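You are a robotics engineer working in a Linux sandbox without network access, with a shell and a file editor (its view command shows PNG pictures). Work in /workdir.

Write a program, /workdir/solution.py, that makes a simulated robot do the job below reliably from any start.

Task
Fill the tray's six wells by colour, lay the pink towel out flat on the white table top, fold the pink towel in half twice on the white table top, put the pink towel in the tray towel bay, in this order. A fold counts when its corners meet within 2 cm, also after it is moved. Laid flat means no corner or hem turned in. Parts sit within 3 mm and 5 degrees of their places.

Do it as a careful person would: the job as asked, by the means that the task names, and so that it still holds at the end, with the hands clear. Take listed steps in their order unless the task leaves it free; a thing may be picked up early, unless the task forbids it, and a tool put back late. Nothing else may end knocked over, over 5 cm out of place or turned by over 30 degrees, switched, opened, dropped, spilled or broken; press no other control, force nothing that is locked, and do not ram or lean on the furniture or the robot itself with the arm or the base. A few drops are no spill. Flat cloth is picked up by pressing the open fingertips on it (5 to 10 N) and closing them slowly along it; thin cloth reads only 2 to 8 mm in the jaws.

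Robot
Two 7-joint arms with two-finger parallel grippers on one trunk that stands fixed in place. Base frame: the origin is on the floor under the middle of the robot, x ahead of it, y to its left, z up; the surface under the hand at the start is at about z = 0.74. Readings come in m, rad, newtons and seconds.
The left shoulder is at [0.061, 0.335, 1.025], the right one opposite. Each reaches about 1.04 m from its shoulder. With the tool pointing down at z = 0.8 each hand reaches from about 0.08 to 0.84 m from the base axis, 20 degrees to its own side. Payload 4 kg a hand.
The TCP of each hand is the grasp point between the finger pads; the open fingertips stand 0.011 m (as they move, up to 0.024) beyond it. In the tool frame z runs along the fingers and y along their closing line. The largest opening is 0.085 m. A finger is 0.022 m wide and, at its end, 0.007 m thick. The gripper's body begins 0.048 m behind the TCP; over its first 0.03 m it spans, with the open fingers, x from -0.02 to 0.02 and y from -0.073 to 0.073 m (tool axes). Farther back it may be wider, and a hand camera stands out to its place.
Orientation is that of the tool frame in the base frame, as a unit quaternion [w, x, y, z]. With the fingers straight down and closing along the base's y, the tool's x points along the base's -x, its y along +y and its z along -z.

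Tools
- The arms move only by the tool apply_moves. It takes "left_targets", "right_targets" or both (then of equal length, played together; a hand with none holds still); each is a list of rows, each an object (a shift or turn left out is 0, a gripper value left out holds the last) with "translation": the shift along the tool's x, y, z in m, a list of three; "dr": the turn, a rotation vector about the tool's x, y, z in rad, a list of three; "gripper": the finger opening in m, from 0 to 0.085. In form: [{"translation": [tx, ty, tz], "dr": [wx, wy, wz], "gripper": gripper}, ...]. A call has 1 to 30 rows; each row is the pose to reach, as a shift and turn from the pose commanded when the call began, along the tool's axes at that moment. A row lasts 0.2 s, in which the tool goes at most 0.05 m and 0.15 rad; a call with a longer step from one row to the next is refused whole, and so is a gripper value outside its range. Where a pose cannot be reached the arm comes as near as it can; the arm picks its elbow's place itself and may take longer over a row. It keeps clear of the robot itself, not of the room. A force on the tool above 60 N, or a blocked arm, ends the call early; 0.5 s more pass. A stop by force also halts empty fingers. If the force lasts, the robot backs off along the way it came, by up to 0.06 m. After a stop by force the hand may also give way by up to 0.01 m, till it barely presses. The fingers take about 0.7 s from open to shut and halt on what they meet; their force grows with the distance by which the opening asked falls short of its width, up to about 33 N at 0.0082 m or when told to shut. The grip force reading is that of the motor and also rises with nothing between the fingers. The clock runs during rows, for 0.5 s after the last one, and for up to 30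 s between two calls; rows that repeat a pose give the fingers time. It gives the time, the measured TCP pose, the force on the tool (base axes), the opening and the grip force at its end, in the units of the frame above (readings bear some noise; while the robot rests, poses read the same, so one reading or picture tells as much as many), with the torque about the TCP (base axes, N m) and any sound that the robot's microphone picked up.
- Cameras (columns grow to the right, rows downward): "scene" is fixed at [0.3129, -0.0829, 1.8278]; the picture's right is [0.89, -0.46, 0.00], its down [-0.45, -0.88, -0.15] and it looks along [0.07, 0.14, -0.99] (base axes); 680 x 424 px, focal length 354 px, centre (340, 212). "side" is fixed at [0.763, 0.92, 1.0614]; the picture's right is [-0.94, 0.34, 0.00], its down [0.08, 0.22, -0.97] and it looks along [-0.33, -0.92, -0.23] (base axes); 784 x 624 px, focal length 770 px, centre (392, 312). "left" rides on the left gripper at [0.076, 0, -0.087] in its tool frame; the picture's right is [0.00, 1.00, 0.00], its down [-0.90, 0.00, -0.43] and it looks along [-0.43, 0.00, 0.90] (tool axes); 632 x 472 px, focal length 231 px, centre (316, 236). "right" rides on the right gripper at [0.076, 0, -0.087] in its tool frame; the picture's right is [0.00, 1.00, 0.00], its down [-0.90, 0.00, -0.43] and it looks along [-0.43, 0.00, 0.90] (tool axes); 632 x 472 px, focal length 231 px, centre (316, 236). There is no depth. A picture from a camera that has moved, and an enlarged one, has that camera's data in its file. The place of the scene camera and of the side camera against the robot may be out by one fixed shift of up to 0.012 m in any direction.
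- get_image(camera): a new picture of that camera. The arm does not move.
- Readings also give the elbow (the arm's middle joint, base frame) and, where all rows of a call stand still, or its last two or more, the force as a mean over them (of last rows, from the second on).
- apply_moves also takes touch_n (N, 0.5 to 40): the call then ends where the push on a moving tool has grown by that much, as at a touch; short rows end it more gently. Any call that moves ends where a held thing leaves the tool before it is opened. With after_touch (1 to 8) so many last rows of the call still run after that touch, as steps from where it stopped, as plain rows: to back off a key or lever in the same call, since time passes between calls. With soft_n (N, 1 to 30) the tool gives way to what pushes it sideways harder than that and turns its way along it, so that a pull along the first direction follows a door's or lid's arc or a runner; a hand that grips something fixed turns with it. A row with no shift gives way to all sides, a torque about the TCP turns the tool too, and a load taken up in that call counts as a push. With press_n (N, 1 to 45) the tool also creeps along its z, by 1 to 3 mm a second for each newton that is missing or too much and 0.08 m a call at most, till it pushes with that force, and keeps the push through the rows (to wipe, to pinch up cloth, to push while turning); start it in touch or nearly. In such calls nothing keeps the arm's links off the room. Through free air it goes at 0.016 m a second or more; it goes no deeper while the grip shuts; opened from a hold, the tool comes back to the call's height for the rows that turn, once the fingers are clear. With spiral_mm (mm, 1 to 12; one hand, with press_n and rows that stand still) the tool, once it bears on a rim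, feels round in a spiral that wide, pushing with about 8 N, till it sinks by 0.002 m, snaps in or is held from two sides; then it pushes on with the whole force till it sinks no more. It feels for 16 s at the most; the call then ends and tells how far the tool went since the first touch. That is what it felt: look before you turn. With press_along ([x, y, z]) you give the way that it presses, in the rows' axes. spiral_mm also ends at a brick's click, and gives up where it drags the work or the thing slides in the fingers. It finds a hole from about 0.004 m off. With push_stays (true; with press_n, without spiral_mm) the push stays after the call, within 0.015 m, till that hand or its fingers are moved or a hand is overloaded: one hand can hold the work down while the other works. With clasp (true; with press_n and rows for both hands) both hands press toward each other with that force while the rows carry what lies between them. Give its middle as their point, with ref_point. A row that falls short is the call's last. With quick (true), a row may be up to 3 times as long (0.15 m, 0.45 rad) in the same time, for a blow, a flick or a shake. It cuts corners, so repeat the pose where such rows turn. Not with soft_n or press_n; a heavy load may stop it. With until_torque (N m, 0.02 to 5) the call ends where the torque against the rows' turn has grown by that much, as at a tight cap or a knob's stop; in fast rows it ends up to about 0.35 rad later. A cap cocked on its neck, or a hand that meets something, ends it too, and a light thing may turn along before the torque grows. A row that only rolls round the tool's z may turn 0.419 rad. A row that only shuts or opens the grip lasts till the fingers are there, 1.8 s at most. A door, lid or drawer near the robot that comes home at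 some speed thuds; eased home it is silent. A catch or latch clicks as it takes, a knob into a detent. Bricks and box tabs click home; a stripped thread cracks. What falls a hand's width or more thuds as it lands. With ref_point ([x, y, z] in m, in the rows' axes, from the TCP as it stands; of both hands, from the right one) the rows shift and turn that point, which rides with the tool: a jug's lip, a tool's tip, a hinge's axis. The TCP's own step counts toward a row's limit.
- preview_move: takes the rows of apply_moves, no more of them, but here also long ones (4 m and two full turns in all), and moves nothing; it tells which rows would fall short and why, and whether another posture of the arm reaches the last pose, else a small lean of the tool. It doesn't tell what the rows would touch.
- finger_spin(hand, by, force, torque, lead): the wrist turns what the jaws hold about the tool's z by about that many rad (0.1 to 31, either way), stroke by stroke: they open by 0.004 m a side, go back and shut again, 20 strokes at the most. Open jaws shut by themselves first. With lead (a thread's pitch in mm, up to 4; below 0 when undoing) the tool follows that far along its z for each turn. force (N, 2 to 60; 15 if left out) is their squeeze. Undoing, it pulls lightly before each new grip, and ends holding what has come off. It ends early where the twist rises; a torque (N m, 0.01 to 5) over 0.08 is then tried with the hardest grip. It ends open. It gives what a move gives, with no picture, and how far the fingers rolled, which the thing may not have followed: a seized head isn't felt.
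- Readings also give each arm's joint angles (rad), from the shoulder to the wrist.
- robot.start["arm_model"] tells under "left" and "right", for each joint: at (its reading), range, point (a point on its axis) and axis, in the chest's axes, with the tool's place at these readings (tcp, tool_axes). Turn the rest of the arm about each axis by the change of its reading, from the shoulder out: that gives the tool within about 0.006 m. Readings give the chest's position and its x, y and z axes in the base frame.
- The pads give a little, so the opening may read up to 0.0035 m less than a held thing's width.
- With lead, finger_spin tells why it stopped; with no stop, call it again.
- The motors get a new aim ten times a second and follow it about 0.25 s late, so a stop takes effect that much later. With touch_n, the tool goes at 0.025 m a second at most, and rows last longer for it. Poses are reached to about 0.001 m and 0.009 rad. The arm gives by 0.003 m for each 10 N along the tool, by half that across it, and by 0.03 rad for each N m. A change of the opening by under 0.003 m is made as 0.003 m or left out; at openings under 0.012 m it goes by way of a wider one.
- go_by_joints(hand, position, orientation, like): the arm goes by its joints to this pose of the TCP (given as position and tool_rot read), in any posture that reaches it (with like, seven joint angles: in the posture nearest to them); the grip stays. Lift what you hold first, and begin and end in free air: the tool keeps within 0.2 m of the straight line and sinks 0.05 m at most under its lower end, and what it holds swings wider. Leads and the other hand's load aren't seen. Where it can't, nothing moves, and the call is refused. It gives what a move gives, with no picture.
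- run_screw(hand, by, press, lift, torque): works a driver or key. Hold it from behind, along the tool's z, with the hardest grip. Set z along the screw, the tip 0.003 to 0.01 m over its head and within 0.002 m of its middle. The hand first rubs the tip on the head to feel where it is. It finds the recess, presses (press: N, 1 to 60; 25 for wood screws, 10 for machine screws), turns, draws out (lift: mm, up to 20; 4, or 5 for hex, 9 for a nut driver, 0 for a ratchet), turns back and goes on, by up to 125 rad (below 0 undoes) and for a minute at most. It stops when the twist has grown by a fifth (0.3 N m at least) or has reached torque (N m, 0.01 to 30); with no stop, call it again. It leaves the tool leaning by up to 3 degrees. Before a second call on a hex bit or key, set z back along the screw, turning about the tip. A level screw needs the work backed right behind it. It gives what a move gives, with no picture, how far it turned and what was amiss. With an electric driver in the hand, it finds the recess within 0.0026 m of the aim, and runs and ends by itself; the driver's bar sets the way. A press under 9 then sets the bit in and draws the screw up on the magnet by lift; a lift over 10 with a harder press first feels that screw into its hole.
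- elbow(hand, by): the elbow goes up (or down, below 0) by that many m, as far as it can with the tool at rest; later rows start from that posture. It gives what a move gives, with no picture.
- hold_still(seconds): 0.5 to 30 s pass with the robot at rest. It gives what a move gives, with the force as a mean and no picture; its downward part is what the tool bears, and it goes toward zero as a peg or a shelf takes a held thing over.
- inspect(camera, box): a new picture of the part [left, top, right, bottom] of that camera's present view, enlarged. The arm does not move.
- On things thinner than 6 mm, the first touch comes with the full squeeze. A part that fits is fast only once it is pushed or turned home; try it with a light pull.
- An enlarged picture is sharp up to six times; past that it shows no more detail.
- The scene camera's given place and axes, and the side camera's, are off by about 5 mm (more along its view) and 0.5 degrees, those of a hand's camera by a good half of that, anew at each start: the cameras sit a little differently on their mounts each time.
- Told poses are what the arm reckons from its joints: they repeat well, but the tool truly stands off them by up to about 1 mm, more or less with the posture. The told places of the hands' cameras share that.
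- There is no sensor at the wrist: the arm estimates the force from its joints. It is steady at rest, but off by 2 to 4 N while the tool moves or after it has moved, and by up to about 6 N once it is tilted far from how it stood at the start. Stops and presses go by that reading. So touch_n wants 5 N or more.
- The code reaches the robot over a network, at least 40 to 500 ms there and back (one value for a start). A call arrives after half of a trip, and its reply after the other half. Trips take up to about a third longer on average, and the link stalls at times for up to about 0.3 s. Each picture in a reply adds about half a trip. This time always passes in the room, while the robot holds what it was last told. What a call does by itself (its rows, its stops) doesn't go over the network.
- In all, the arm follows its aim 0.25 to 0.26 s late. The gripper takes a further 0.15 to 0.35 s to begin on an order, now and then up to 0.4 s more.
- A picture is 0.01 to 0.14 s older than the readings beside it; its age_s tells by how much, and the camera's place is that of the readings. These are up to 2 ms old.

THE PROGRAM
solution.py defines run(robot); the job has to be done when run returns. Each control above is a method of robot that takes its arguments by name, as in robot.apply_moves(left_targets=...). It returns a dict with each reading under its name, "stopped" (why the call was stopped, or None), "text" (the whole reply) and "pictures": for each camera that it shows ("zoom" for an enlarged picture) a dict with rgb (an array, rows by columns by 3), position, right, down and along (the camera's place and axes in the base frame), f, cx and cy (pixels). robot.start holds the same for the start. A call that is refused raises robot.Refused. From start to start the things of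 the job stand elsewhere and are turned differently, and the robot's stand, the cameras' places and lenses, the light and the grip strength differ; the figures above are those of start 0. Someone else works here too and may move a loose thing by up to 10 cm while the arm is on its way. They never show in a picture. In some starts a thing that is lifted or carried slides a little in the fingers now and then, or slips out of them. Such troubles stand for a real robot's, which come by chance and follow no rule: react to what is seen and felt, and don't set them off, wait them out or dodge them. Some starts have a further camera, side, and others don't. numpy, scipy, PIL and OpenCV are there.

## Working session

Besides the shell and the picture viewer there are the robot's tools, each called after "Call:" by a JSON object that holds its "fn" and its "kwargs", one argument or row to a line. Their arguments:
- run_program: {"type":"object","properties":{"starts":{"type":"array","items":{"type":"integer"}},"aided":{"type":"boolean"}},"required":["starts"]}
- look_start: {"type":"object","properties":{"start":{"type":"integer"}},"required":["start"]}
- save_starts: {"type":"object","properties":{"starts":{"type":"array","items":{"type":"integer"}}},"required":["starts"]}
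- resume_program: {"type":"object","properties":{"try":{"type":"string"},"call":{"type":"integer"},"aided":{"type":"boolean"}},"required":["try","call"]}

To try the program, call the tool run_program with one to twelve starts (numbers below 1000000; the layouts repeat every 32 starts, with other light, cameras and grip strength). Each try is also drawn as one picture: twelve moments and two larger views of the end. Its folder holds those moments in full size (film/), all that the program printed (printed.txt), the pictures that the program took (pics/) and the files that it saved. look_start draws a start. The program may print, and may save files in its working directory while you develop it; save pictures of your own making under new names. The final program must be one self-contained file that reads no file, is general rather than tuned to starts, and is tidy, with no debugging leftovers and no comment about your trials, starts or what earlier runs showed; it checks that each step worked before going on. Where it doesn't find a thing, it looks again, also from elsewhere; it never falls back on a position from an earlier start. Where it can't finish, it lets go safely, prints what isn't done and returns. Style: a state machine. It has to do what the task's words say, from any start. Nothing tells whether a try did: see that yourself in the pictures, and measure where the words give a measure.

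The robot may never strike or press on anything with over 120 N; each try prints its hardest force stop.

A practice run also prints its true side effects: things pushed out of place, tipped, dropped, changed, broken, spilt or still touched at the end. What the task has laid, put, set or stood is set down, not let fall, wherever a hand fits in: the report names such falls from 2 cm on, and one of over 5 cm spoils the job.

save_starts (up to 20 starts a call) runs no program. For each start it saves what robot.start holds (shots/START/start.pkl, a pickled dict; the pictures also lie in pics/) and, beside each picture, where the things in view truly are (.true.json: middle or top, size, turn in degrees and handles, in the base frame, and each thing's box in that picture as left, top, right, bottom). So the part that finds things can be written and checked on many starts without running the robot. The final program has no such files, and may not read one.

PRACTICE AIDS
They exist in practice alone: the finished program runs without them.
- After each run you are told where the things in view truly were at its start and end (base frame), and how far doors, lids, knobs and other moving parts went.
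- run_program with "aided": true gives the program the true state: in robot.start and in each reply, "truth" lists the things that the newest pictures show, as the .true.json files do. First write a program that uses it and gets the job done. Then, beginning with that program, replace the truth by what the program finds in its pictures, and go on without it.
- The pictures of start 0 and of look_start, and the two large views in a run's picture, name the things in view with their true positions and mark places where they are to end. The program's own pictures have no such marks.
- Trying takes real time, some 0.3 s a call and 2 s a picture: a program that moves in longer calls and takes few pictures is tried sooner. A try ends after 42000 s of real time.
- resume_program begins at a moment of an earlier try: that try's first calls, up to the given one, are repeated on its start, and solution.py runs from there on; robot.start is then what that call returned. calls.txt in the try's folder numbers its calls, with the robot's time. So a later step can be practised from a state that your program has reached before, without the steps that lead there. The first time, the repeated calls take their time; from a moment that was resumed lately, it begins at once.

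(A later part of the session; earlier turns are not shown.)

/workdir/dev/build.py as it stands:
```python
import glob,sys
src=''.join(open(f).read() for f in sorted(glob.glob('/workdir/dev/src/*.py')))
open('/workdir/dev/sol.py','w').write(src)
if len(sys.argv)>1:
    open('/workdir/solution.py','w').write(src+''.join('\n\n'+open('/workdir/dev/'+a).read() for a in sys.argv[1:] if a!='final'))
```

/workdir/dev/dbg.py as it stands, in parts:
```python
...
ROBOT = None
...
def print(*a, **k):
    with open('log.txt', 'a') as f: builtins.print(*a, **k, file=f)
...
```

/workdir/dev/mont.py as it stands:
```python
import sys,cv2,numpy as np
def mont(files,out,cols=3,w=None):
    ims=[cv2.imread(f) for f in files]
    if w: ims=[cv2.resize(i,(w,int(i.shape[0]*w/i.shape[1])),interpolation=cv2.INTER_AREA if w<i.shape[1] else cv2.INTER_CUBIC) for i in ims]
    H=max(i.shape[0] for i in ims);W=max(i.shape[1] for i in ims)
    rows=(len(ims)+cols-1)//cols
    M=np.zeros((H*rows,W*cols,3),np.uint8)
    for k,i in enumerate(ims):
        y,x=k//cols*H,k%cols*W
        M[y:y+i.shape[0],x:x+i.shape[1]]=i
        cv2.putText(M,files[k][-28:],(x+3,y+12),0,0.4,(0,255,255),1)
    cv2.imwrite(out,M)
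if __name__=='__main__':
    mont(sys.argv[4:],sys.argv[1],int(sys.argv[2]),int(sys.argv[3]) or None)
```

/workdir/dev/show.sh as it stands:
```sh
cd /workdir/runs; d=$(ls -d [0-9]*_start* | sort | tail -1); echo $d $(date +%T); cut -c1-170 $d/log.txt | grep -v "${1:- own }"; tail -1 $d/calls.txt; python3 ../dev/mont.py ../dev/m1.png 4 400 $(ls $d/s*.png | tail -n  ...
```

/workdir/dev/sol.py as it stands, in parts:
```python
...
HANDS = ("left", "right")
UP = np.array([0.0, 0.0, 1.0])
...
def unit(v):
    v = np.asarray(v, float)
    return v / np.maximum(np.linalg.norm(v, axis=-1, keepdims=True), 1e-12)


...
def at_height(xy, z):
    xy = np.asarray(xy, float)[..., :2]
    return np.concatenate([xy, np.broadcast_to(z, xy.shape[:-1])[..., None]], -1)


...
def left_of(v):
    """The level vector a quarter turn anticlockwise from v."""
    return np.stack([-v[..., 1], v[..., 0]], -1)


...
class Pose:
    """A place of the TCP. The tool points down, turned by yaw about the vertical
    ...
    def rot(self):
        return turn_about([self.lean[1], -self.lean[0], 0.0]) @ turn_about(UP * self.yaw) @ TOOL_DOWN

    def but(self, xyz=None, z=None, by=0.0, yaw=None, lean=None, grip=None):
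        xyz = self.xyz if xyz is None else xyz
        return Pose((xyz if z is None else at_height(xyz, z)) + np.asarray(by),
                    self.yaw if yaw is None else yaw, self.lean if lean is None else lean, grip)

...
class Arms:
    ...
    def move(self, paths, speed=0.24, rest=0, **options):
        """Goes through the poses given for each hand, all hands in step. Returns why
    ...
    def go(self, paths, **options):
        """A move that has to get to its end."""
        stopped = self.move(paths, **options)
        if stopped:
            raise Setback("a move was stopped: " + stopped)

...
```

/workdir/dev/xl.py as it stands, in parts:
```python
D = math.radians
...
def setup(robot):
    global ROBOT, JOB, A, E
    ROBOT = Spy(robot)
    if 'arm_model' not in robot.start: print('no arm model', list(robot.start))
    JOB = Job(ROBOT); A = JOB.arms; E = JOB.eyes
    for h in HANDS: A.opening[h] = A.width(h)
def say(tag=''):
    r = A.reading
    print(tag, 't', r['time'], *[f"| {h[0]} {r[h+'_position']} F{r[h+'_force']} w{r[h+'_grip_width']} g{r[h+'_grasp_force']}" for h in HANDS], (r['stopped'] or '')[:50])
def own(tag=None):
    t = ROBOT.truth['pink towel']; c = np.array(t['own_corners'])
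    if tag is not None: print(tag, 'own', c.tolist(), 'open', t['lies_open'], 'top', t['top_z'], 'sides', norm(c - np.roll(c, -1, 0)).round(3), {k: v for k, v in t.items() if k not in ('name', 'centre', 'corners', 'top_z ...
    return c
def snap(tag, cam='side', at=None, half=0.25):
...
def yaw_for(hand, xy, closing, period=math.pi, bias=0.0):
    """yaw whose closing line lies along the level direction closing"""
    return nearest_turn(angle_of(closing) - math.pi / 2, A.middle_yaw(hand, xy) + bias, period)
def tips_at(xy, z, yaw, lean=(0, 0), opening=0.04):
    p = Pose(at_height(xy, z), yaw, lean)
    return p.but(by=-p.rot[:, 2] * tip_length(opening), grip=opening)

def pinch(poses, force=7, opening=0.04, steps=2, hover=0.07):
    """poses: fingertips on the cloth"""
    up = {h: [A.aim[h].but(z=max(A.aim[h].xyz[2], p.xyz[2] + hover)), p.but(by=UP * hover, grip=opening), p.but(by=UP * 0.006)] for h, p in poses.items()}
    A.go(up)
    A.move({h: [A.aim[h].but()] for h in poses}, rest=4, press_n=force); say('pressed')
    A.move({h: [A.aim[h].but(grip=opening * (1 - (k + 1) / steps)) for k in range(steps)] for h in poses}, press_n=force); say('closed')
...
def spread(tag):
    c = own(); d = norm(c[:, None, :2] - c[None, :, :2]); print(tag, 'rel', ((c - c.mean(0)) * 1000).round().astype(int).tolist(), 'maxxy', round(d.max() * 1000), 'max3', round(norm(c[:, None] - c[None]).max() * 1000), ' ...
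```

Call:
{"fn": "resume_program", "kwargs": {
  "try": "016_start18",
  "call": 222,
  "aided": true
}}

```text
start 18: the program ran to its end; ended at 317 s after 17 calls; force stops 0; side effects: none; picture: runs/019_start18/film.png
truly, at the start (base frame, m): green mask cup middle [0.57, 0.319, 0.763], turned -73.0 degrees; orange scrub pot middle [0.599, 0.221, 0.765], turned -73.0 degrees; blue toner flask middle [0.617, 0.027, 0.783], turned -94.0 degrees; black charcoal tub middle [0.512, 0.017, 0.766], turned 38.0 degrees; red balm stick middle [0.565, 0.097, 0.771], turned 84.0 degrees; purple face roller middle [0.81, 0.39, 0.796], turned 39.0 degrees; pink towel middle [0.79, 0.198, 0.759], its own corners [[0.803, 0.211, 0.743], [0.9, 0.153, 0.748], [0.688, 0.125, 0.743], [0.773, 0.325, 0.744]], 36% lying open; white table top top [0.608, -0.256, 0.74], turned 90.0 degrees; tray towel bay top [0.39, 0.225, 0.745], turned 90.0 degrees; roller holder middle [0.648, 0.393, 0.753], turned -90.0 degrees; facial tray middle [0.39, 0.269, 0.752], turned -90.0 degrees
truly, at the end (base frame, m): green mask cup middle [0.463, 0.373, 0.768], turned -74.0 degrees; orange scrub pot middle [0.402, 0.392, 0.77], turned -44.0 degrees; blue toner flask middle [0.36, 0.35, 0.788], turned -93.0 degrees; black charcoal tub middle [0.305, 0.366, 0.771], turned 68.0 degrees; red balm stick middle [0.341, 0.398, 0.776], turned 144.0 degrees; purple face roller middle [0.411, 0.344, 0.801], turned 0.0 degrees; pink towel middle [0.496, -0.127, 0.755], its own corners [[0.394, -0.076, 0.751], [0.424, -0.084, 0.743], [0.417, -0.066, 0.743], [0.418, -0.056, 0.745]], 27% lying open; white table top top [0.608, -0.256, 0.74], turned 90.0 degrees; tray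 towel bay top [0.39, 0.224, 0.745], turned 90.0 degrees; facial tray middle [0.39, 0.268, 0.752], turned -90.0 degrees; roller holder middle [0.648, 0.393, 0.753], turned -90.0 degrees
```

```bash
bash /workdir/dev/show.sh "^free own\|^over own\|^hang own\|^pressed\|^open\|^up"
```

```text
019_start18 10:56:22
flat own [[0.441, 0.039, 0.749], [0.436, -0.268, 0.745], [0.446, -0.271, 0.743], [0.449, 0.04, 0.743]] open 0.49 top 0.768 sides [0.307 0.011 0.311 0.01 ] {}
closed t 307.9 | l [0.3607, 0.3594, 1.0509] F[-0.6, -2.0, 0.3] w0.0404 g0.1 | r [0.473, -0.1153, 0.7717] F[0.9, 0.5, 7.3] w0.01 g22.9 
pinched own [[0.428, 0.021, 0.749], [0.425, -0.245, 0.745], [0.435, -0.25, 0.743], [0.436, 0.022, 0.743]] open 0.47 top 0.769 sides [0.266 0.011 0.272 0.01 ] {}
pinched own [[0.428, 0.021, 0.749], [0.425, -0.245, 0.745], [0.435, -0.249, 0.743], [0.436, 0.022, 0.743]] open 0.47 top 0.769 sides [0.266 0.011 0.271 0.01 ] {}
hang rel [[-13, 18, 8], [2, -9, 4], [6, -9, -8], [6, -1, -6]] maxxy 32 max3 35 top 0.934
over t 313.4 | l [0.3608, 0.3595, 1.0509] F[0.3, -0.3, -0.7] w0.0404 g0.1 | r [0.4694, -0.2163, 0.7844] F[1.3, 0.0, -0.6] w0.0084 g18.7 
held rel [[-19, -5, 5], [11, -13, -2], [4, 5, -2], [5, 15, 0]] maxxy 31 max3 32 top 0.785
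free rel [[-19, -5, 5], [11, -13, -3], [4, 5, -3], [5, 15, -1]] maxxy 31 max3 32 top 0.783
239 316.5 s get_image
```

View /workdir/dev/m1.png

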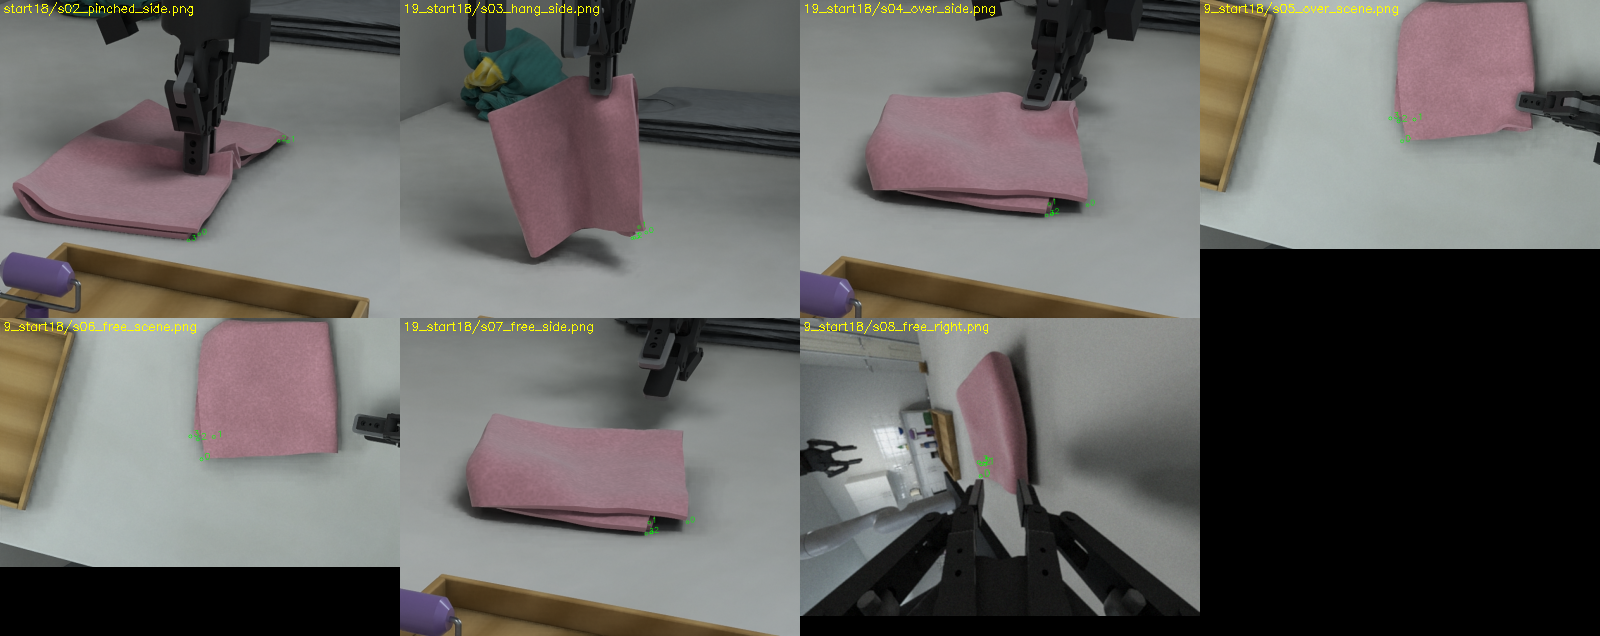

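```bash
cd /workdir/dev; cat >> xl.py <<'E'
def gaps(tag):
    c = own(); print(tag, 'gaps', (c[3] - c[0]).round(3), (c[2] - c[1]).round(3), ROBOT.truth['pink towel']['top_z'])
def foldC2(frac=0.072, opening=0.05, off=0.0, lean=58, force=7):
    c = own()
    l, r = (c[3] + c[0])[:2] / 2, (c[2] + c[1])[:2] / 2
    along = unit(l - r); inw = unit(np.array(ROBOT.truth['pink towel']['centre'])[:2] - (l + r) / 2); inw = left_of(along) * np.sign(inw @ left_of(along))
    xy = (l + r) / 2 + frac * inw + off * along
    h = 'right'
    P = tips_at(xy, 0.752, yaw_for(h, xy, along), opening=opening)
    pinch({h: P}, steps=1, opening=opening, force=force); own('pinched')
    snap('pinched', 'side', at_height(xy, 0.76), 0.14)
    def at(d, z, lean): return tips_at(xy + d * along, z, P.yaw, D(lean) * along, 0.01).but()
    A.go({h: at(0, 0.92, 0)}, rest=2); say('up')
    snap('hang', 'side', at_height(xy, 0.85), 0.16); spread('hang')
    A.go({h: [at(0.09, 0.91, 20), at(0.06, 0.87, 35), at(-0.02, 0.80, 55), at(-0.05, 0.775, lean), at(-0.08, 0.772, lean)]}, speed=0.15); say('over')
    snap('over', 'side', at_height(xy, 0.76), 0.12); spread('held')
    A.move({h: A.aim[h].but(grip=0.03, by=UP * 0.004)}); say('open')
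    A.go({h: A.aim[h].but(by=-0.05 * A.aim[h].rot[:, 2])})
    snap('free', 'scene', None, 0.15)
    snap('free', 'side', at_height(xy, 0.76), 0.12); spread('free')
E
cat > e18.py <<'E'
def run(robot):
    setup(robot)
    snap('flat', 'scene')
    c = own()
    l, r = (c[3] + c[0])[:2] / 2, (c[2] + c[1])[:2] / 2
    along = unit(l - r); inw = -left_of(along)
    xy = {'left': l - 0.04 * along, 'right': r + 0.04 * along}
    P = {h: tips_at(xy[h], 0.746, yaw_for(h, xy[h], inw)) for h in HANDS}
    pinch(P, steps=1); own('pinched')
    def at(h, d, z, lean): return tips_at(xy[h] + d * inw, z, P[h].yaw, D(lean) * inw, 0.005).but()
    A.go({h: [at(h, 0, 0.925, 0), at(h, 0.25, 0.925, 25)] for h in HANDS}, rest=2)
    snap('hang', 'side', (0.72, -0.1, 0.85), 0.16); gaps('hang')
    A.go({h: [at(h, 0.23, 0.88, 35), at(h, 0.14, 0.79, 52), at(h, 0.115, 0.768, 55), at(h, 0.10, 0.765, 55)] for h in HANDS}, speed=0.15); say('over')
    snap('over', 'side', (0.62, -0.05, 0.76), 0.12); gaps('held')
    A.move({h: A.aim[h].but(grip=0.022, by=UP * 0.004) for h in HANDS}); say('open')
    A.go({h: [A.aim[h].but(by=-0.02 * A.aim[h].rot[:, 2]), at(h, 0.06, 0.86, 20)] for h in HANDS})
    A.go({h: Pose((0.40, y, 1.0), A.aim[h].yaw) for h, y in (('left', 0.3), ('right', -0.4))})
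    snap('free', 'scene', None, 0.2)
    snap('free', 'side', (0.62, -0.05, 0.76), 0.12); gaps('free'); print('calls', ROBOT.n)
    foldC2()
E
python3 build.py dbg.py xl.py e18.py
```

```text
(no output)
```

Call:
{"fn": "resume_program", "kwargs": {
  "try": "014_start18",
  "call": 205,
  "aided": true
}}

```text
start 18: the program ran to its end; ended at 317 s after 28 calls; force stops 0; side effects: none; picture: runs/020_start18/film.png
truly, at the start (base frame, m): green mask cup middle [0.57, 0.319, 0.763], turned -73.0 degrees; orange scrub pot middle [0.599, 0.221, 0.765], turned -73.0 degrees; blue toner flask middle [0.617, 0.027, 0.783], turned -94.0 degrees; black charcoal tub middle [0.512, 0.017, 0.766], turned 38.0 degrees; red balm stick middle [0.565, 0.097, 0.771], turned 84.0 degrees; purple face roller middle [0.81, 0.39, 0.796], turned 39.0 degrees; pink towel middle [0.79, 0.198, 0.759], its own corners [[0.803, 0.211, 0.743], [0.9, 0.153, 0.748], [0.688, 0.125, 0.743], [0.773, 0.325, 0.744]], 36% lying open; white table top top [0.608, -0.256, 0.74], turned 90.0 degrees; tray towel bay top [0.39, 0.225, 0.745], turned 90.0 degrees; roller holder middle [0.648, 0.393, 0.753], turned -90.0 degrees; facial tray middle [0.39, 0.269, 0.752], turned -90.0 degrees
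truly, at the end (base frame, m): green mask cup middle [0.463, 0.373, 0.768], turned -74.0 degrees; orange scrub pot middle [0.402, 0.392, 0.77], turned -44.0 degrees; blue toner flask middle [0.36, 0.35, 0.788], turned -93.0 degrees; black charcoal tub middle [0.305, 0.366, 0.771], turned 68.0 degrees; red balm stick middle [0.341, 0.398, 0.776], turned 144.0 degrees; purple face roller middle [0.411, 0.344, 0.801], turned 0.0 degrees; pink towel middle [0.648, -0.139, 0.752], its own corners [[0.72, -0.059, 0.753], [0.709, -0.082, 0.743], [0.708, -0.111, 0.743], [0.728, -0.065, 0.763]], 28% lying open; white table top top [0.608, -0.256, 0.74], turned 90.0 degrees; tray towel bay top [0.39, 0.224, 0.745], turned 90.0 degrees; facial tray middle [0.39, 0.268, 0.752], turned -90.0 degrees; roller holder middle [0.648, 0.393, 0.753], turned -90.0 degrees
```

```bash
bash /workdir/dev/show.sh "^over own\|^hang own\|^pressed\|^up"
```

```text
020_start18 10:59:52
flat own [[0.336, 0.046, 0.743], [0.323, -0.263, 0.743], [0.634, -0.28, 0.744], [0.649, 0.036, 0.747]] open 1.0 top 0.747 sides [0.309 0.311 0.316 0.313] {}
closed t 288.5 | l [0.4918, -0.0009, 0.7679] F[0.6, -2.6, 6.8] w0.0056 g5.8 | r [0.4812, -0.231, 0.7676] F[0.6, 0.6, 6.7] w0.004 g25.3 
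pinched own [[0.356, 0.049, 0.743], [0.339, -0.263, 0.743], [0.616, -0.279, 0.745], [0.632, 0.036, 0.747]] open 0.91 top 0.76 sides [0.312 0.277 0.315 0.276] {}
hang gaps [ 0.016 -0.002  0.002] [ 0.022 -0.004  0.007] 0.934
over t 294.4 | l [0.5712, -0.0033, 0.7787] F[-1.8, -0.9, -2.7] w0.0052 g5.0 | r [0.5609, -0.2359, 0.7798] F[1.0, 0.8, 0.4] w0.004 g24.9 
held gaps [ 0.017 -0.002  0.007] [ 0.007 -0.004  0.008] 0.774
open t 295.9 | l [0.5712, -0.0034, 0.7825] F[-3.6, -0.7, -2.8] w0.0224 g0.1 | r [0.5605, -0.2358, 0.7832] F[1.4, 0.9, 0.1] w0.022 g0.0 
free own [[0.719, 0.031, 0.746], [0.698, -0.281, 0.745], [0.705, -0.285, 0.753], [0.736, 0.028, 0.753]] open 0.51 top 0.759 sides [0.313 0.011 0.315 0.019] {}
free own [[0.719, 0.031, 0.746], [0.698, -0.281, 0.745], [0.705, -0.285, 0.753], [0.736, 0.028, 0.753]] open 0.51 top 0.759 sides [0.313 0.011 0.315 0.019] {}
free gaps [ 0.017 -0.003  0.007] [ 0.007 -0.004  0.008] 0.759
calls 16
closed t 309.3 | l [0.3998, 0.2996, 1.0] F[0.4, -1.3, -2.7] w0.0224 g0.1 | r [0.6442, -0.1207, 0.7717] F[-0.3, -0.3, 7.5] w0.01 g23.9 
pinched own [[0.718, 0.018, 0.746], [0.705, -0.262, 0.746], [0.712, -0.263, 0.754], [0.735, 0.016, 0.753]] open 0.46 top 0.777 sides [0.28  0.011 0.28  0.018] {}
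pinched own [[0.718, 0.018, 0.746], [0.705, -0.262, 0.746], [0.712, -0.263, 0.754], [0.735, 0.016, 0.753]] open 0.46 top 0.777 sides [0.28  0.011 0.28  0.018] {}
hang rel [[1, 21, -5], [-2, -15, -6], [-6, -43, 13], [9, 37, -1]] maxxy 81 max3 83 top 0.932
over t 314.7 | l [0.4, 0.2996, 0.9999] F[0.0, -0.5, -1.3] w0.0224 g0.0 | r [0.6348, -0.2198, 0.7835] F[1.0, 0.6, 1.2] w0.008 g18.1 
held rel [[4, 20, 3], [-7, -3, -8], [-8, -32, -8], [12, 14, 12]] maxxy 53 max3 54 top 0.782
open t 316.1 | l [0.4, 0.2996, 0.9999] F[0.1, -0.4, -1.2] w0.0224 g0.1 | r [0.6349, -0.2195, 0.7881] F[1.3, -0.2, -0.6] w0.03 g0.1 
free own [[0.72, -0.059, 0.753], [0.709, -0.082, 0.743], [0.708, -0.111, 0.743], [0.728, -0.065, 0.763]] open 0.28 top 0.772 sides [0.027 0.029 0.054 0.014] {}
free own [[0.72, -0.059, 0.753], [0.709, -0.082, 0.743], [0.708, -0.111, 0.743], [0.728, -0.065, 0.763]] open 0.28 top 0.772 sides [0.027 0.029 0.054 0.014] {}
free rel [[4, 20, 3], [-7, -3, -7], [-8, -32, -7], [12, 14, 13]] maxxy 53 max3 54 top 0.772
233 317.3 s inspect
```

View /workdir/dev/m1.png

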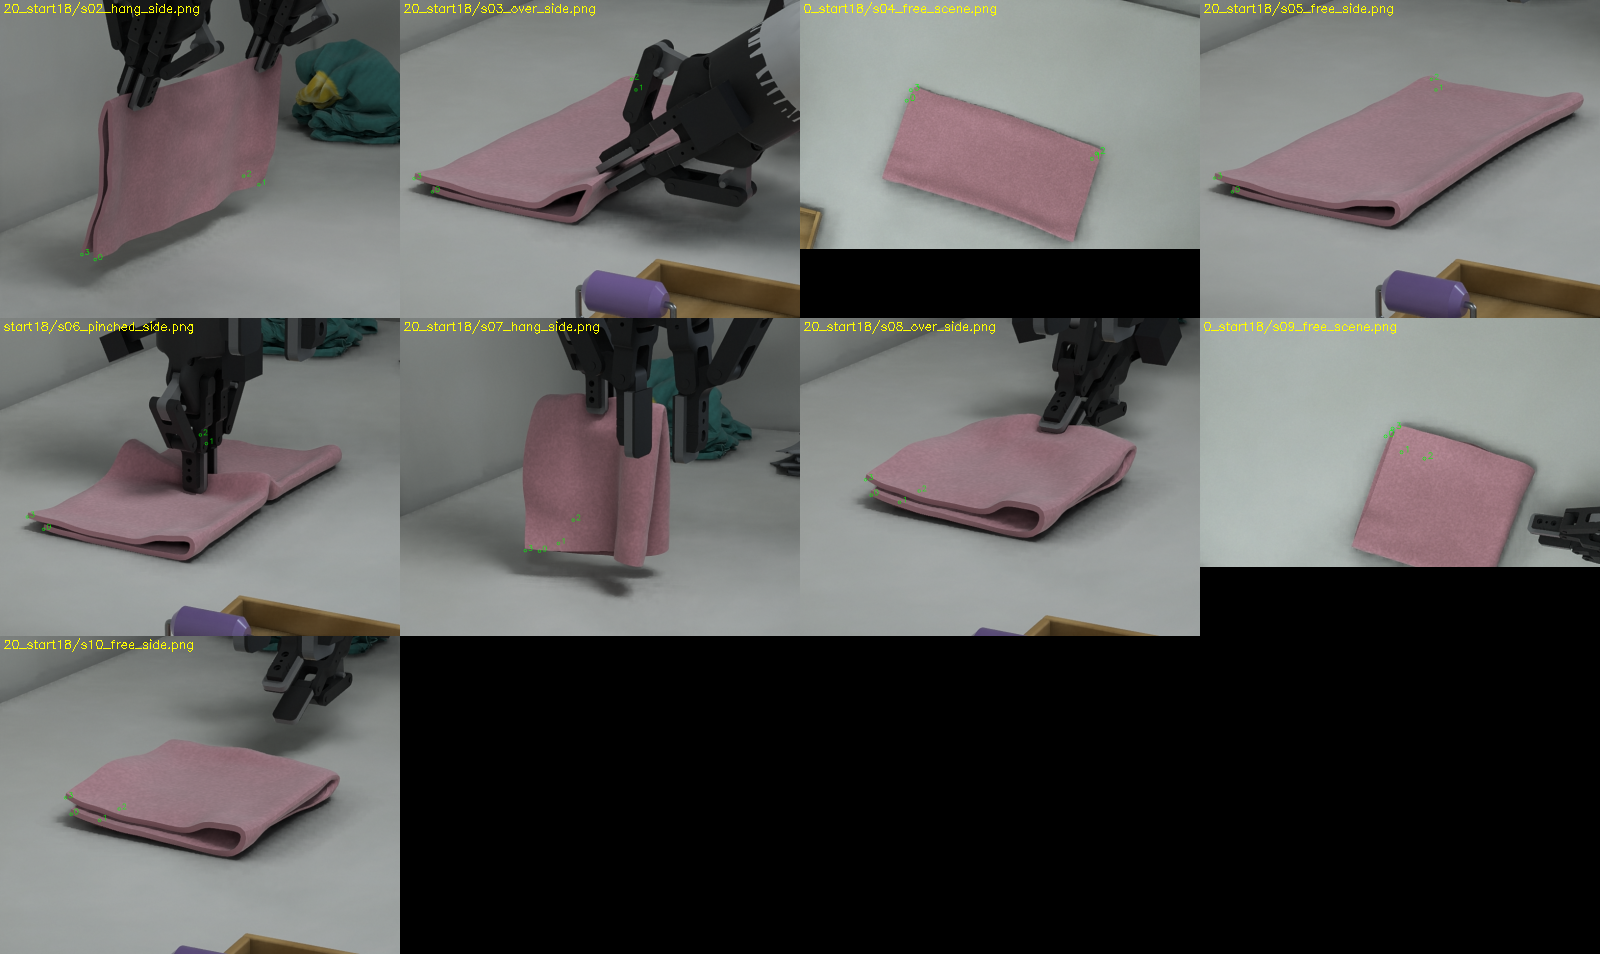

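```bash
cd /workdir/dev; cat >> xl.py <<'E'
def foldA2(frac=0.072, inside=0.010, opening=0.04, short=0.03, lean=55, force=7, apex=0.10, zend=0.775):
    c = own()
    l, r = (c[3] + c[0])[:2] / 2, (c[2] + c[1])[:2] / 2
    along = unit(l - r); inw = unit(np.array(ROBOT.truth['pink towel']['centre'])[:2] - (l + r) / 2); inw = left_of(along) * np.sign(inw @ left_of(along))
    xy = l + frac * inw - inside * along
    to = r + frac * inw + short * along
    h = 'right'
    P = tips_at(xy, 0.752, yaw_for(h, xy, along), opening=opening)
    pinch({h: P}, steps=1, opening=opening, force=force); own('pinched')
    snap('pinched', 'side', at_height(xy, 0.76), 0.08); snap('pinched', h)
    def arc(s): return tips_at(xy + (to - xy) * (1 - math.cos(s * math.pi)) / 2, 0.748 + (zend - 0.748) * s + apex * math.sin(s * math.pi), P.yaw, D(lean) * along * np.clip(1.5 * s - 0.3, 0, 1), 0.008).but()
    A.go({h: [arc(k / 12) for k in range(1, 7)]}, speed=0.2); say('up')
    snap('mid', 'side', at_height((l + r) / 2 + frac * inw, 0.80), 0.14); own('mid')
    A.go({h: [arc(k / 12) for k in range(7, 13)]}, speed=0.15); say('over')
    snap('over', 'side', at_height(to + 0.05 * along, 0.76), 0.10); spread('held'); snap('over', h)
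    A.move({h: A.aim[h].but(grip=0.03, by=UP * 0.004)}); say('open')
    A.go({h: A.aim[h].but(by=-0.05 * A.aim[h].rot[:, 2])})
    snap('free', 'scene', at_height(to + 0.05 * along, 0.76), 0.12)
    snap('free', 'side', at_height(to + 0.05 * along, 0.76), 0.10); spread('free')
E
cat > e19.py <<'E'
def run(robot):
    setup(robot)
    snap('flat', 'scene')
    foldA2()
E
python3 build.py dbg.py xl.py e19.py
```

```text
(no output)
```

Call:
{"fn": "resume_program", "kwargs": {
  "try": "020_start18",
  "call": 221,
  "aided": true
}}

```text
start 18: the program ran to its end; ended at 316 s after 17 calls; force stops 0; side effects: none; picture: runs/021_start18/film.png
truly, at the start (base frame, m): green mask cup middle [0.57, 0.319, 0.763], turned -73.0 degrees; orange scrub pot middle [0.599, 0.221, 0.765], turned -73.0 degrees; blue toner flask middle [0.617, 0.027, 0.783], turned -94.0 degrees; black charcoal tub middle [0.512, 0.017, 0.766], turned 38.0 degrees; red balm stick middle [0.565, 0.097, 0.771], turned 84.0 degrees; purple face roller middle [0.81, 0.39, 0.796], turned 39.0 degrees; pink towel middle [0.79, 0.198, 0.759], its own corners [[0.803, 0.211, 0.743], [0.9, 0.153, 0.748], [0.688, 0.125, 0.743], [0.773, 0.325, 0.744]], 36% lying open; white table top top [0.608, -0.256, 0.74], turned 90.0 degrees; tray towel bay top [0.39, 0.225, 0.745], turned 90.0 degrees; roller holder middle [0.648, 0.393, 0.753], turned -90.0 degrees; facial tray middle [0.39, 0.269, 0.752], turned -90.0 degrees
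truly, at the end (base frame, m): green mask cup middle [0.463, 0.373, 0.768], turned -74.0 degrees; orange scrub pot middle [0.402, 0.392, 0.77], turned -44.0 degrees; blue toner flask middle [0.36, 0.35, 0.788], turned -93.0 degrees; black charcoal tub middle [0.305, 0.366, 0.771], turned 68.0 degrees; red balm stick middle [0.341, 0.398, 0.776], turned 144.0 degrees; purple face roller middle [0.411, 0.344, 0.801], turned 0.0 degrees; pink towel middle [0.647, -0.18, 0.754], its own corners [[0.74, -0.139, 0.75], [0.703, -0.267, 0.744], [0.71, -0.27, 0.75], [0.692, -0.298, 0.743]], 32% lying open; white table top top [0.608, -0.256, 0.74], turned 90.0 degrees; tray towel bay top [0.39, 0.224, 0.745], turned 90.0 degrees; facial tray middle [0.39, 0.268, 0.752], turned -90.0 degrees; roller holder middle [0.648, 0.393, 0.753], turned -90.0 degrees
```

```bash
bash /workdir/dev/show.sh "^over own\|^hang own\|^pressed\|^up"
```

```text
021_start18 11:03:14
flat own [[0.719, 0.031, 0.746], [0.698, -0.281, 0.745], [0.705, -0.285, 0.753], [0.736, 0.028, 0.753]] open 0.51 top 0.759 sides [0.313 0.011 0.315 0.019] {}
closed t 308.4 | l [0.3999, 0.2995, 1.0002] F[0.5, -0.3, -0.8] w0.0224 g0.1 | r [0.6571, 0.0241, 0.7707] F[0.9, -1.4, 6.4] w0.0044 g24.4 
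pinched own [[0.721, 0.046, 0.743], [0.702, -0.267, 0.746], [0.71, -0.27, 0.753], [0.729, 0.045, 0.749]] open 0.51 top 0.762 sides [0.314 0.011 0.316 0.01 ] {}
pinched own [[0.721, 0.046, 0.743], [0.702, -0.267, 0.746], [0.71, -0.27, 0.753], [0.729, 0.045, 0.749]] open 0.51 top 0.762 sides [0.314 0.011 0.316 0.01 ] {}
pinched own [[0.721, 0.046, 0.743], [0.702, -0.267, 0.746], [0.71, -0.27, 0.753], [0.729, 0.045, 0.749]] open 0.51 top 0.762 sides [0.314 0.011 0.316 0.01 ] {}
mid own [[0.747, -0.042, 0.754], [0.702, -0.266, 0.746], [0.71, -0.27, 0.753], [0.693, -0.07, 0.862]] open 0.38 top 0.877 sides [0.229 0.011 0.228 0.124] {}
mid own [[0.747, -0.042, 0.754], [0.702, -0.266, 0.746], [0.71, -0.27, 0.753], [0.693, -0.07, 0.862]] open 0.38 top 0.877 sides [0.229 0.011 0.228 0.124] {}
over t 313.5 | l [0.4001, 0.2991, 1.0002] F[0.0, -1.5, -1.4] w0.0224 g0.1 | r [0.6309, -0.2676, 0.787] F[0.7, -0.1, -0.3] w0.0044 g24.6 
held rel [[26, 92, -8], [-11, -36, -15], [-3, -39, -9], [-14, -17, 30]] maxxy 134 max3 134 top 0.798
open t 315.1 | l [0.4001, 0.2992, 1.0001] F[0.1, -1.6, -1.4] w0.0224 g0.0 | r [0.631, -0.2676, 0.7916] F[1.4, 0.6, -0.5] w0.0304 g0.1 
free own [[0.74, -0.139, 0.75], [0.703, -0.267, 0.744], [0.71, -0.27, 0.75], [0.692, -0.298, 0.743]] open 0.32 top 0.794 sides [0.133 0.01  0.034 0.166] {}
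free own [[0.74, -0.139, 0.75], [0.703, -0.267, 0.744], [0.71, -0.27, 0.75], [0.692, -0.298, 0.743]] open 0.32 top 0.794 sides [0.133 0.01  0.034 0.166] {}
free rel [[29, 104, 3], [-8, -24, -3], [-1, -27, 3], [-19, -54, -4]] maxxy 166 max3 166 top 0.794
238 316.3 s inspect
```

View /workdir/dev/m1.png

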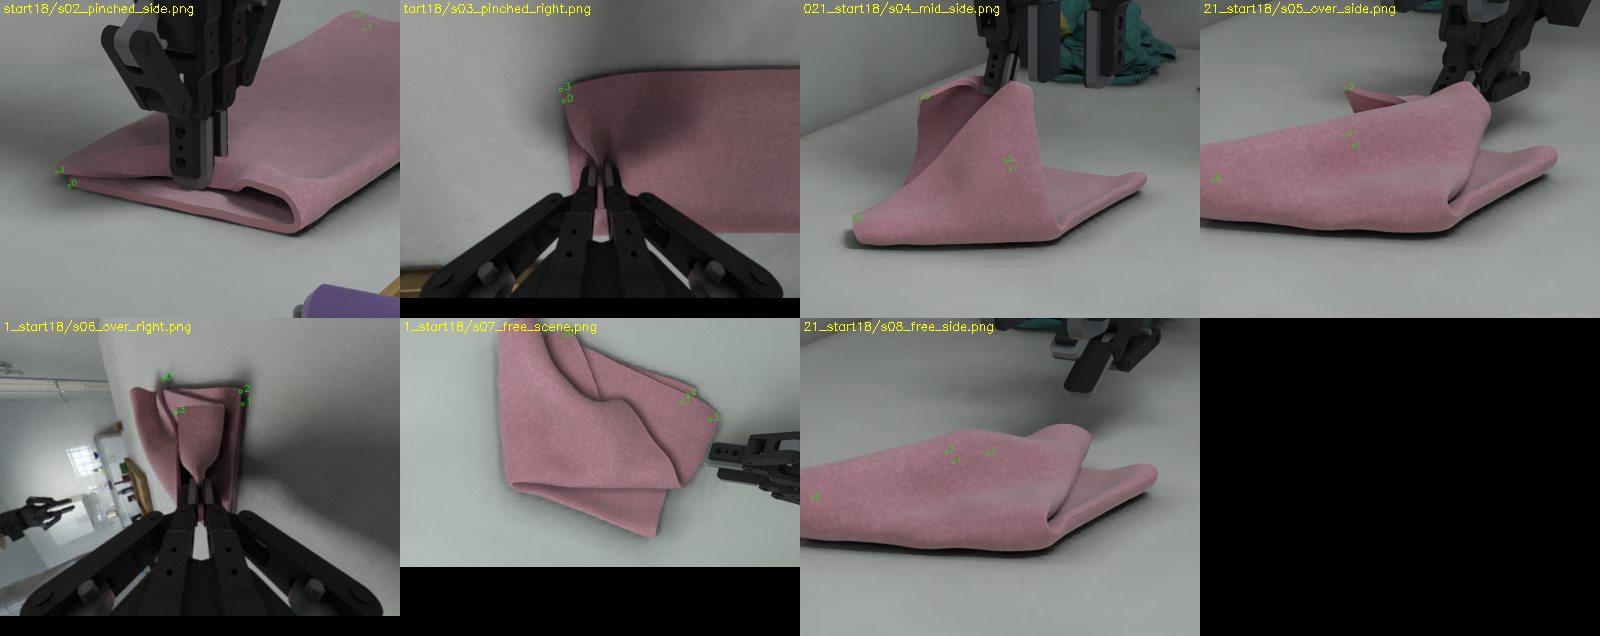

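```bash
cd /workdir/dev; cat > e19.py <<'E'
def run(robot):
    setup(robot)
    snap('flat', 'scene')
    foldA2(frac=0.05, inside=0.030, opening=0.044, short=0.052)
E
python3 build.py dbg.py xl.py e19.py
```

```text
(no output)
```

Call:
{"fn": "resume_program", "kwargs": {
  "try": "020_start18",
  "call": 221,
  "aided": true
}}

```text
start 18: the program ran to its end; ended at 317 s after 17 calls; force stops 0; side effects: none; picture: runs/022_start18/film.png
truly, at the start (base frame, m): green mask cup middle [0.57, 0.319, 0.763], turned -73.0 degrees; orange scrub pot middle [0.599, 0.221, 0.765], turned -73.0 degrees; blue toner flask middle [0.617, 0.027, 0.783], turned -94.0 degrees; black charcoal tub middle [0.512, 0.017, 0.766], turned 38.0 degrees; red balm stick middle [0.565, 0.097, 0.771], turned 84.0 degrees; purple face roller middle [0.81, 0.39, 0.796], turned 39.0 degrees; pink towel middle [0.79, 0.198, 0.759], its own corners [[0.803, 0.211, 0.743], [0.9, 0.153, 0.748], [0.688, 0.125, 0.743], [0.773, 0.325, 0.744]], 36% lying open; white table top top [0.608, -0.256, 0.74], turned 90.0 degrees; tray towel bay top [0.39, 0.225, 0.745], turned 90.0 degrees; roller holder middle [0.648, 0.393, 0.753], turned -90.0 degrees; facial tray middle [0.39, 0.269, 0.752], turned -90.0 degrees
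truly, at the end (base frame, m): green mask cup middle [0.463, 0.373, 0.768], turned -74.0 degrees; orange scrub pot middle [0.402, 0.392, 0.77], turned -44.0 degrees; blue toner flask middle [0.36, 0.35, 0.788], turned -93.0 degrees; black charcoal tub middle [0.305, 0.366, 0.771], turned 68.0 degrees; red balm stick middle [0.341, 0.398, 0.776], turned 144.0 degrees; purple face roller middle [0.411, 0.344, 0.801], turned 0.0 degrees; pink towel middle [0.639, -0.201, 0.753], its own corners [[0.694, -0.283, 0.757], [0.705, -0.269, 0.743], [0.713, -0.272, 0.749], [0.702, -0.299, 0.743]], 28% lying open; white table top top [0.608, -0.256, 0.74], turned 90.0 degrees; tray towel bay top [0.39, 0.224, 0.745], turned 90.0 degrees; facial tray middle [0.39, 0.268, 0.752], turned -90.0 degrees; roller holder middle [0.648, 0.393, 0.753], turned -90.0 degrees
```

```bash
bash /workdir/dev/show.sh "^over own\|^hang own\|^pressed\|^up\|^open" | uniq
```

```text
022_start18 11:05:57
flat own [[0.719, 0.031, 0.746], [0.698, -0.281, 0.745], [0.705, -0.285, 0.753], [0.736, 0.028, 0.753]] open 0.51 top 0.759 sides [0.313 0.011 0.315 0.019] {}
closed t 308.9 | l [0.3998, 0.2995, 1.0002] F[0.0, -1.1, -0.4] w0.0224 g0.1 | r [0.6781, 0.0034, 0.7714] F[0.2, -1.8, 6.9] w0.0088 g24.4 
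pinched own [[0.717, 0.02, 0.743], [0.705, -0.269, 0.746], [0.712, -0.272, 0.753], [0.73, 0.025, 0.75]] open 0.48 top 0.768 sides [0.289 0.01  0.298 0.016] {}
mid own [[0.705, -0.095, 0.844], [0.705, -0.269, 0.746], [0.712, -0.272, 0.753], [0.719, -0.096, 0.851]] open 0.3 top 0.876 sides [0.2   0.01  0.202 0.016] {}
over t 313.9 | l [0.4002, 0.2989, 1.0001] F[-0.3, -1.1, -0.5] w0.0224 g0.0 | r [0.6557, -0.2466, 0.7873] F[1.1, 1.2, 0.1] w0.0076 g22.5 
held rel [[-8, 34, 9], [-2, -31, -15], [6, -34, -9], [5, 30, 16]] maxxy 69 max3 72 top 0.806
free own [[0.694, -0.283, 0.757], [0.705, -0.269, 0.743], [0.713, -0.272, 0.749], [0.702, -0.299, 0.743]] open 0.28 top 0.781 sides [0.023 0.01  0.03  0.023] {}
free rel [[-10, -2, 9], [1, 12, -5], [9, 9, 1], [-2, -18, -5]] maxxy 30 max3 30 top 0.781
238 316.8 s inspect
```

View /workdir/dev/m1.png

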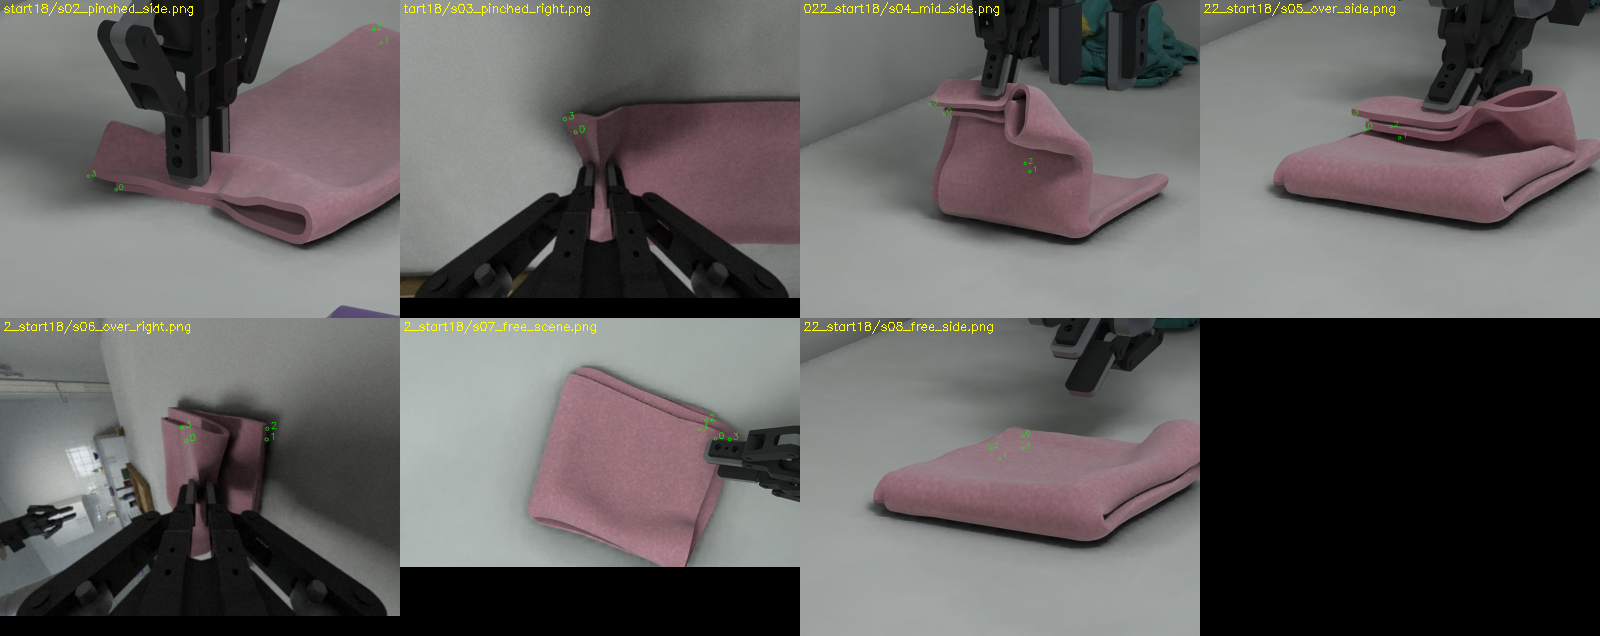

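```bash
cd /workdir/dev; cat >> xl.py <<'E'
def transfer(xy, closing, h='right', opening=0.05, force=9, lift=0.10, bay=(0.39, 0.225), centre=None):
    xy = np.array(xy); centre = np.array(ROBOT.truth['pink towel']['centre'][:2] if centre is None else centre)
    spread('before')
    P = tips_at(xy, 0.762, yaw_for(h, xy, closing), opening=opening)
    A.go({h: [A.aim[h].but(by=UP * 0.06), P.but(by=UP * 0.08, grip=opening)]})
    pinch({h: P}, steps=1, opening=opening, force=force)
    snap('pinched', 'side', at_height(centre, 0.76), 0.10); spread('pinched')
    z = A.aim[h].xyz[2]
    A.go({h: A.aim[h].but(by=UP * lift)}, speed=0.15); say('up')
    snap('hang', 'side', at_height(centre, 0.76 + lift * 0.7), 0.12); spread('hang'); snap('hang', h)
    to = np.array(bay) + xy - centre
    A.go({h: A.aim[h].but(xyz=at_height(to, z + lift))}, speed=0.2)
    A.go({h: A.aim[h].but(z=z + 0.008)}, speed=0.1); say('down')
    snap('down', 'side', at_height(bay, 0.76), 0.10); spread('down')
    A.move({h: A.aim[h].but(grip=opening)}, press_n=5); say('open')
    A.go({h: A.aim[h].but(by=UP * 0.08)})
    snap('free', h)
    A.go({h: A.aim[h].but(by=(0.1, -0.25, 0.05))})
    snap('free', 'scene', at_height(bay, 0.76), 0.12)
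    snap('free', 'side', at_height(bay, 0.76), 0.10); spread('free')
E
cat > e20.py <<'E'
def run(robot):
    setup(robot)
    snap('flat', 'scene')
    transfer((0.645, -0.21), np.array([0.06, 1.0]))
E
python3 build.py dbg.py xl.py e20.py
```

```text
(no output)
```

Call:
{"fn": "resume_program", "kwargs": {
  "try": "022_start18",
  "call": 238,
  "aided": true
}}

```text
start 18: the program crashed; ended at 329 s after 12 calls; force stops 0; side effects: pink towel is still touched; picture: runs/023_start18/film.png
truly, at the start (base frame, m): green mask cup middle [0.57, 0.319, 0.763], turned -73.0 degrees; orange scrub pot middle [0.599, 0.221, 0.765], turned -73.0 degrees; blue toner flask middle [0.617, 0.027, 0.783], turned -94.0 degrees; black charcoal tub middle [0.512, 0.017, 0.766], turned 38.0 degrees; red balm stick middle [0.565, 0.097, 0.771], turned 84.0 degrees; purple face roller middle [0.81, 0.39, 0.796], turned 39.0 degrees; pink towel middle [0.79, 0.198, 0.759], its own corners [[0.803, 0.211, 0.743], [0.9, 0.153, 0.748], [0.688, 0.125, 0.743], [0.773, 0.325, 0.744]], 36% lying open; white table top top [0.608, -0.256, 0.74], turned 90.0 degrees; tray towel bay top [0.39, 0.225, 0.745], turned 90.0 degrees; roller holder middle [0.648, 0.393, 0.753], turned -90.0 degrees; facial tray middle [0.39, 0.269, 0.752], turned -90.0 degrees
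truly, at the end (base frame, m): green mask cup middle [0.463, 0.373, 0.768], turned -74.0 degrees; orange scrub pot middle [0.402, 0.392, 0.77], turned -44.0 degrees; blue toner flask middle [0.36, 0.35, 0.788], turned -93.0 degrees; black charcoal tub middle [0.305, 0.366, 0.771], turned 68.0 degrees; red balm stick middle [0.341, 0.398, 0.776], turned 144.0 degrees; purple face roller middle [0.411, 0.344, 0.801], turned 0.0 degrees; pink towel middle [0.421, 0.17, 0.824], its own corners [[0.481, 0.127, 0.823], [0.471, 0.144, 0.781], [0.488, 0.131, 0.795], [0.488, 0.125, 0.794]], 14% lying open; white table top top [0.608, -0.256, 0.74], turned 90.0 degrees; tray towel bay top [0.39, 0.224, 0.745], turned 90.0 degrees; facial tray middle [0.39, 0.268, 0.752], turned -90.0 degrees; roller holder middle [0.648, 0.393, 0.753], turned -90.0 degrees
Traceback (most recent call last):
  File "solution.py", line 1341, in run
    transfer((0.645, -0.21), np.array([0.06, 1.0]))
    ~~~~~~~~^^^^^^^^^^^^^^^^^^^^^^^^^^^^^^^^^^^^^^^
  File "solution.py", line 1327, in transfer
    A.go({h: A.aim[h].but(xyz=at_height(to, z + lift))}, speed=0.2)
    ~~~~^^^^^^^^^^^^^^^^^^^^^^^^^^^^^^^^^^^^^^^^^^^^^^^^^^^^^^^^^^^
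  File "solution.py", line 234, in go
    raise Setback("a move was stopped: " + stopped)
<run_path>.Setback: a move was stopped: out of reach
```

```bash
bash /workdir/dev/show.sh | uniq
```

```text
023_start18 11:09:12
before rel [[-10, -2, 9], [1, 12, -5], [9, 9, 1], [-2, -18, -5]] maxxy 30 max3 30 top 0.781
pressed t 322.4 | l [0.4, 0.2993, 1.0001] F[-2.0, -3.1, -1.5] w0.0224 g0.1 | r [0.6453, -0.2088, 0.7761] F[0.2, 0.9, 3.7] w0.0504 g0.2 
closed t 324.2 | l [0.4, 0.2994, 1.0001] F[-2.0, -3.1, -1.5] w0.0224 g0.1 | r [0.6475, -0.2086, 0.7782] F[3.5, 0.4, 9.6] w0.0149 g24.1 
pinched rel [[-10, 3, 10], [3, 8, -6], [10, 4, 1], [-3, -16, -6]] maxxy 25 max3 26 top 0.78
up t 325.9 | l [0.4002, 0.2993, 1.0] F[-1.5, -3.0, -1.9] w0.0224 g0.1 | r [0.6455, -0.2094, 0.8711] F[1.5, -0.4, 0.3] w0.0128 g22.3 
hang rel [[-2, -6, 23], [-10, 11, -15], [7, 1, -3], [6, -7, -4]] maxxy 24 max3 43 top 0.869
   REACH 12 ['right hand out of reach, approached as far as the arm can: row 12 (row 12: the arm would meet the other arm; short by 0.019 m and 0.0 rad)']
250 329.3 s apply_moves
```

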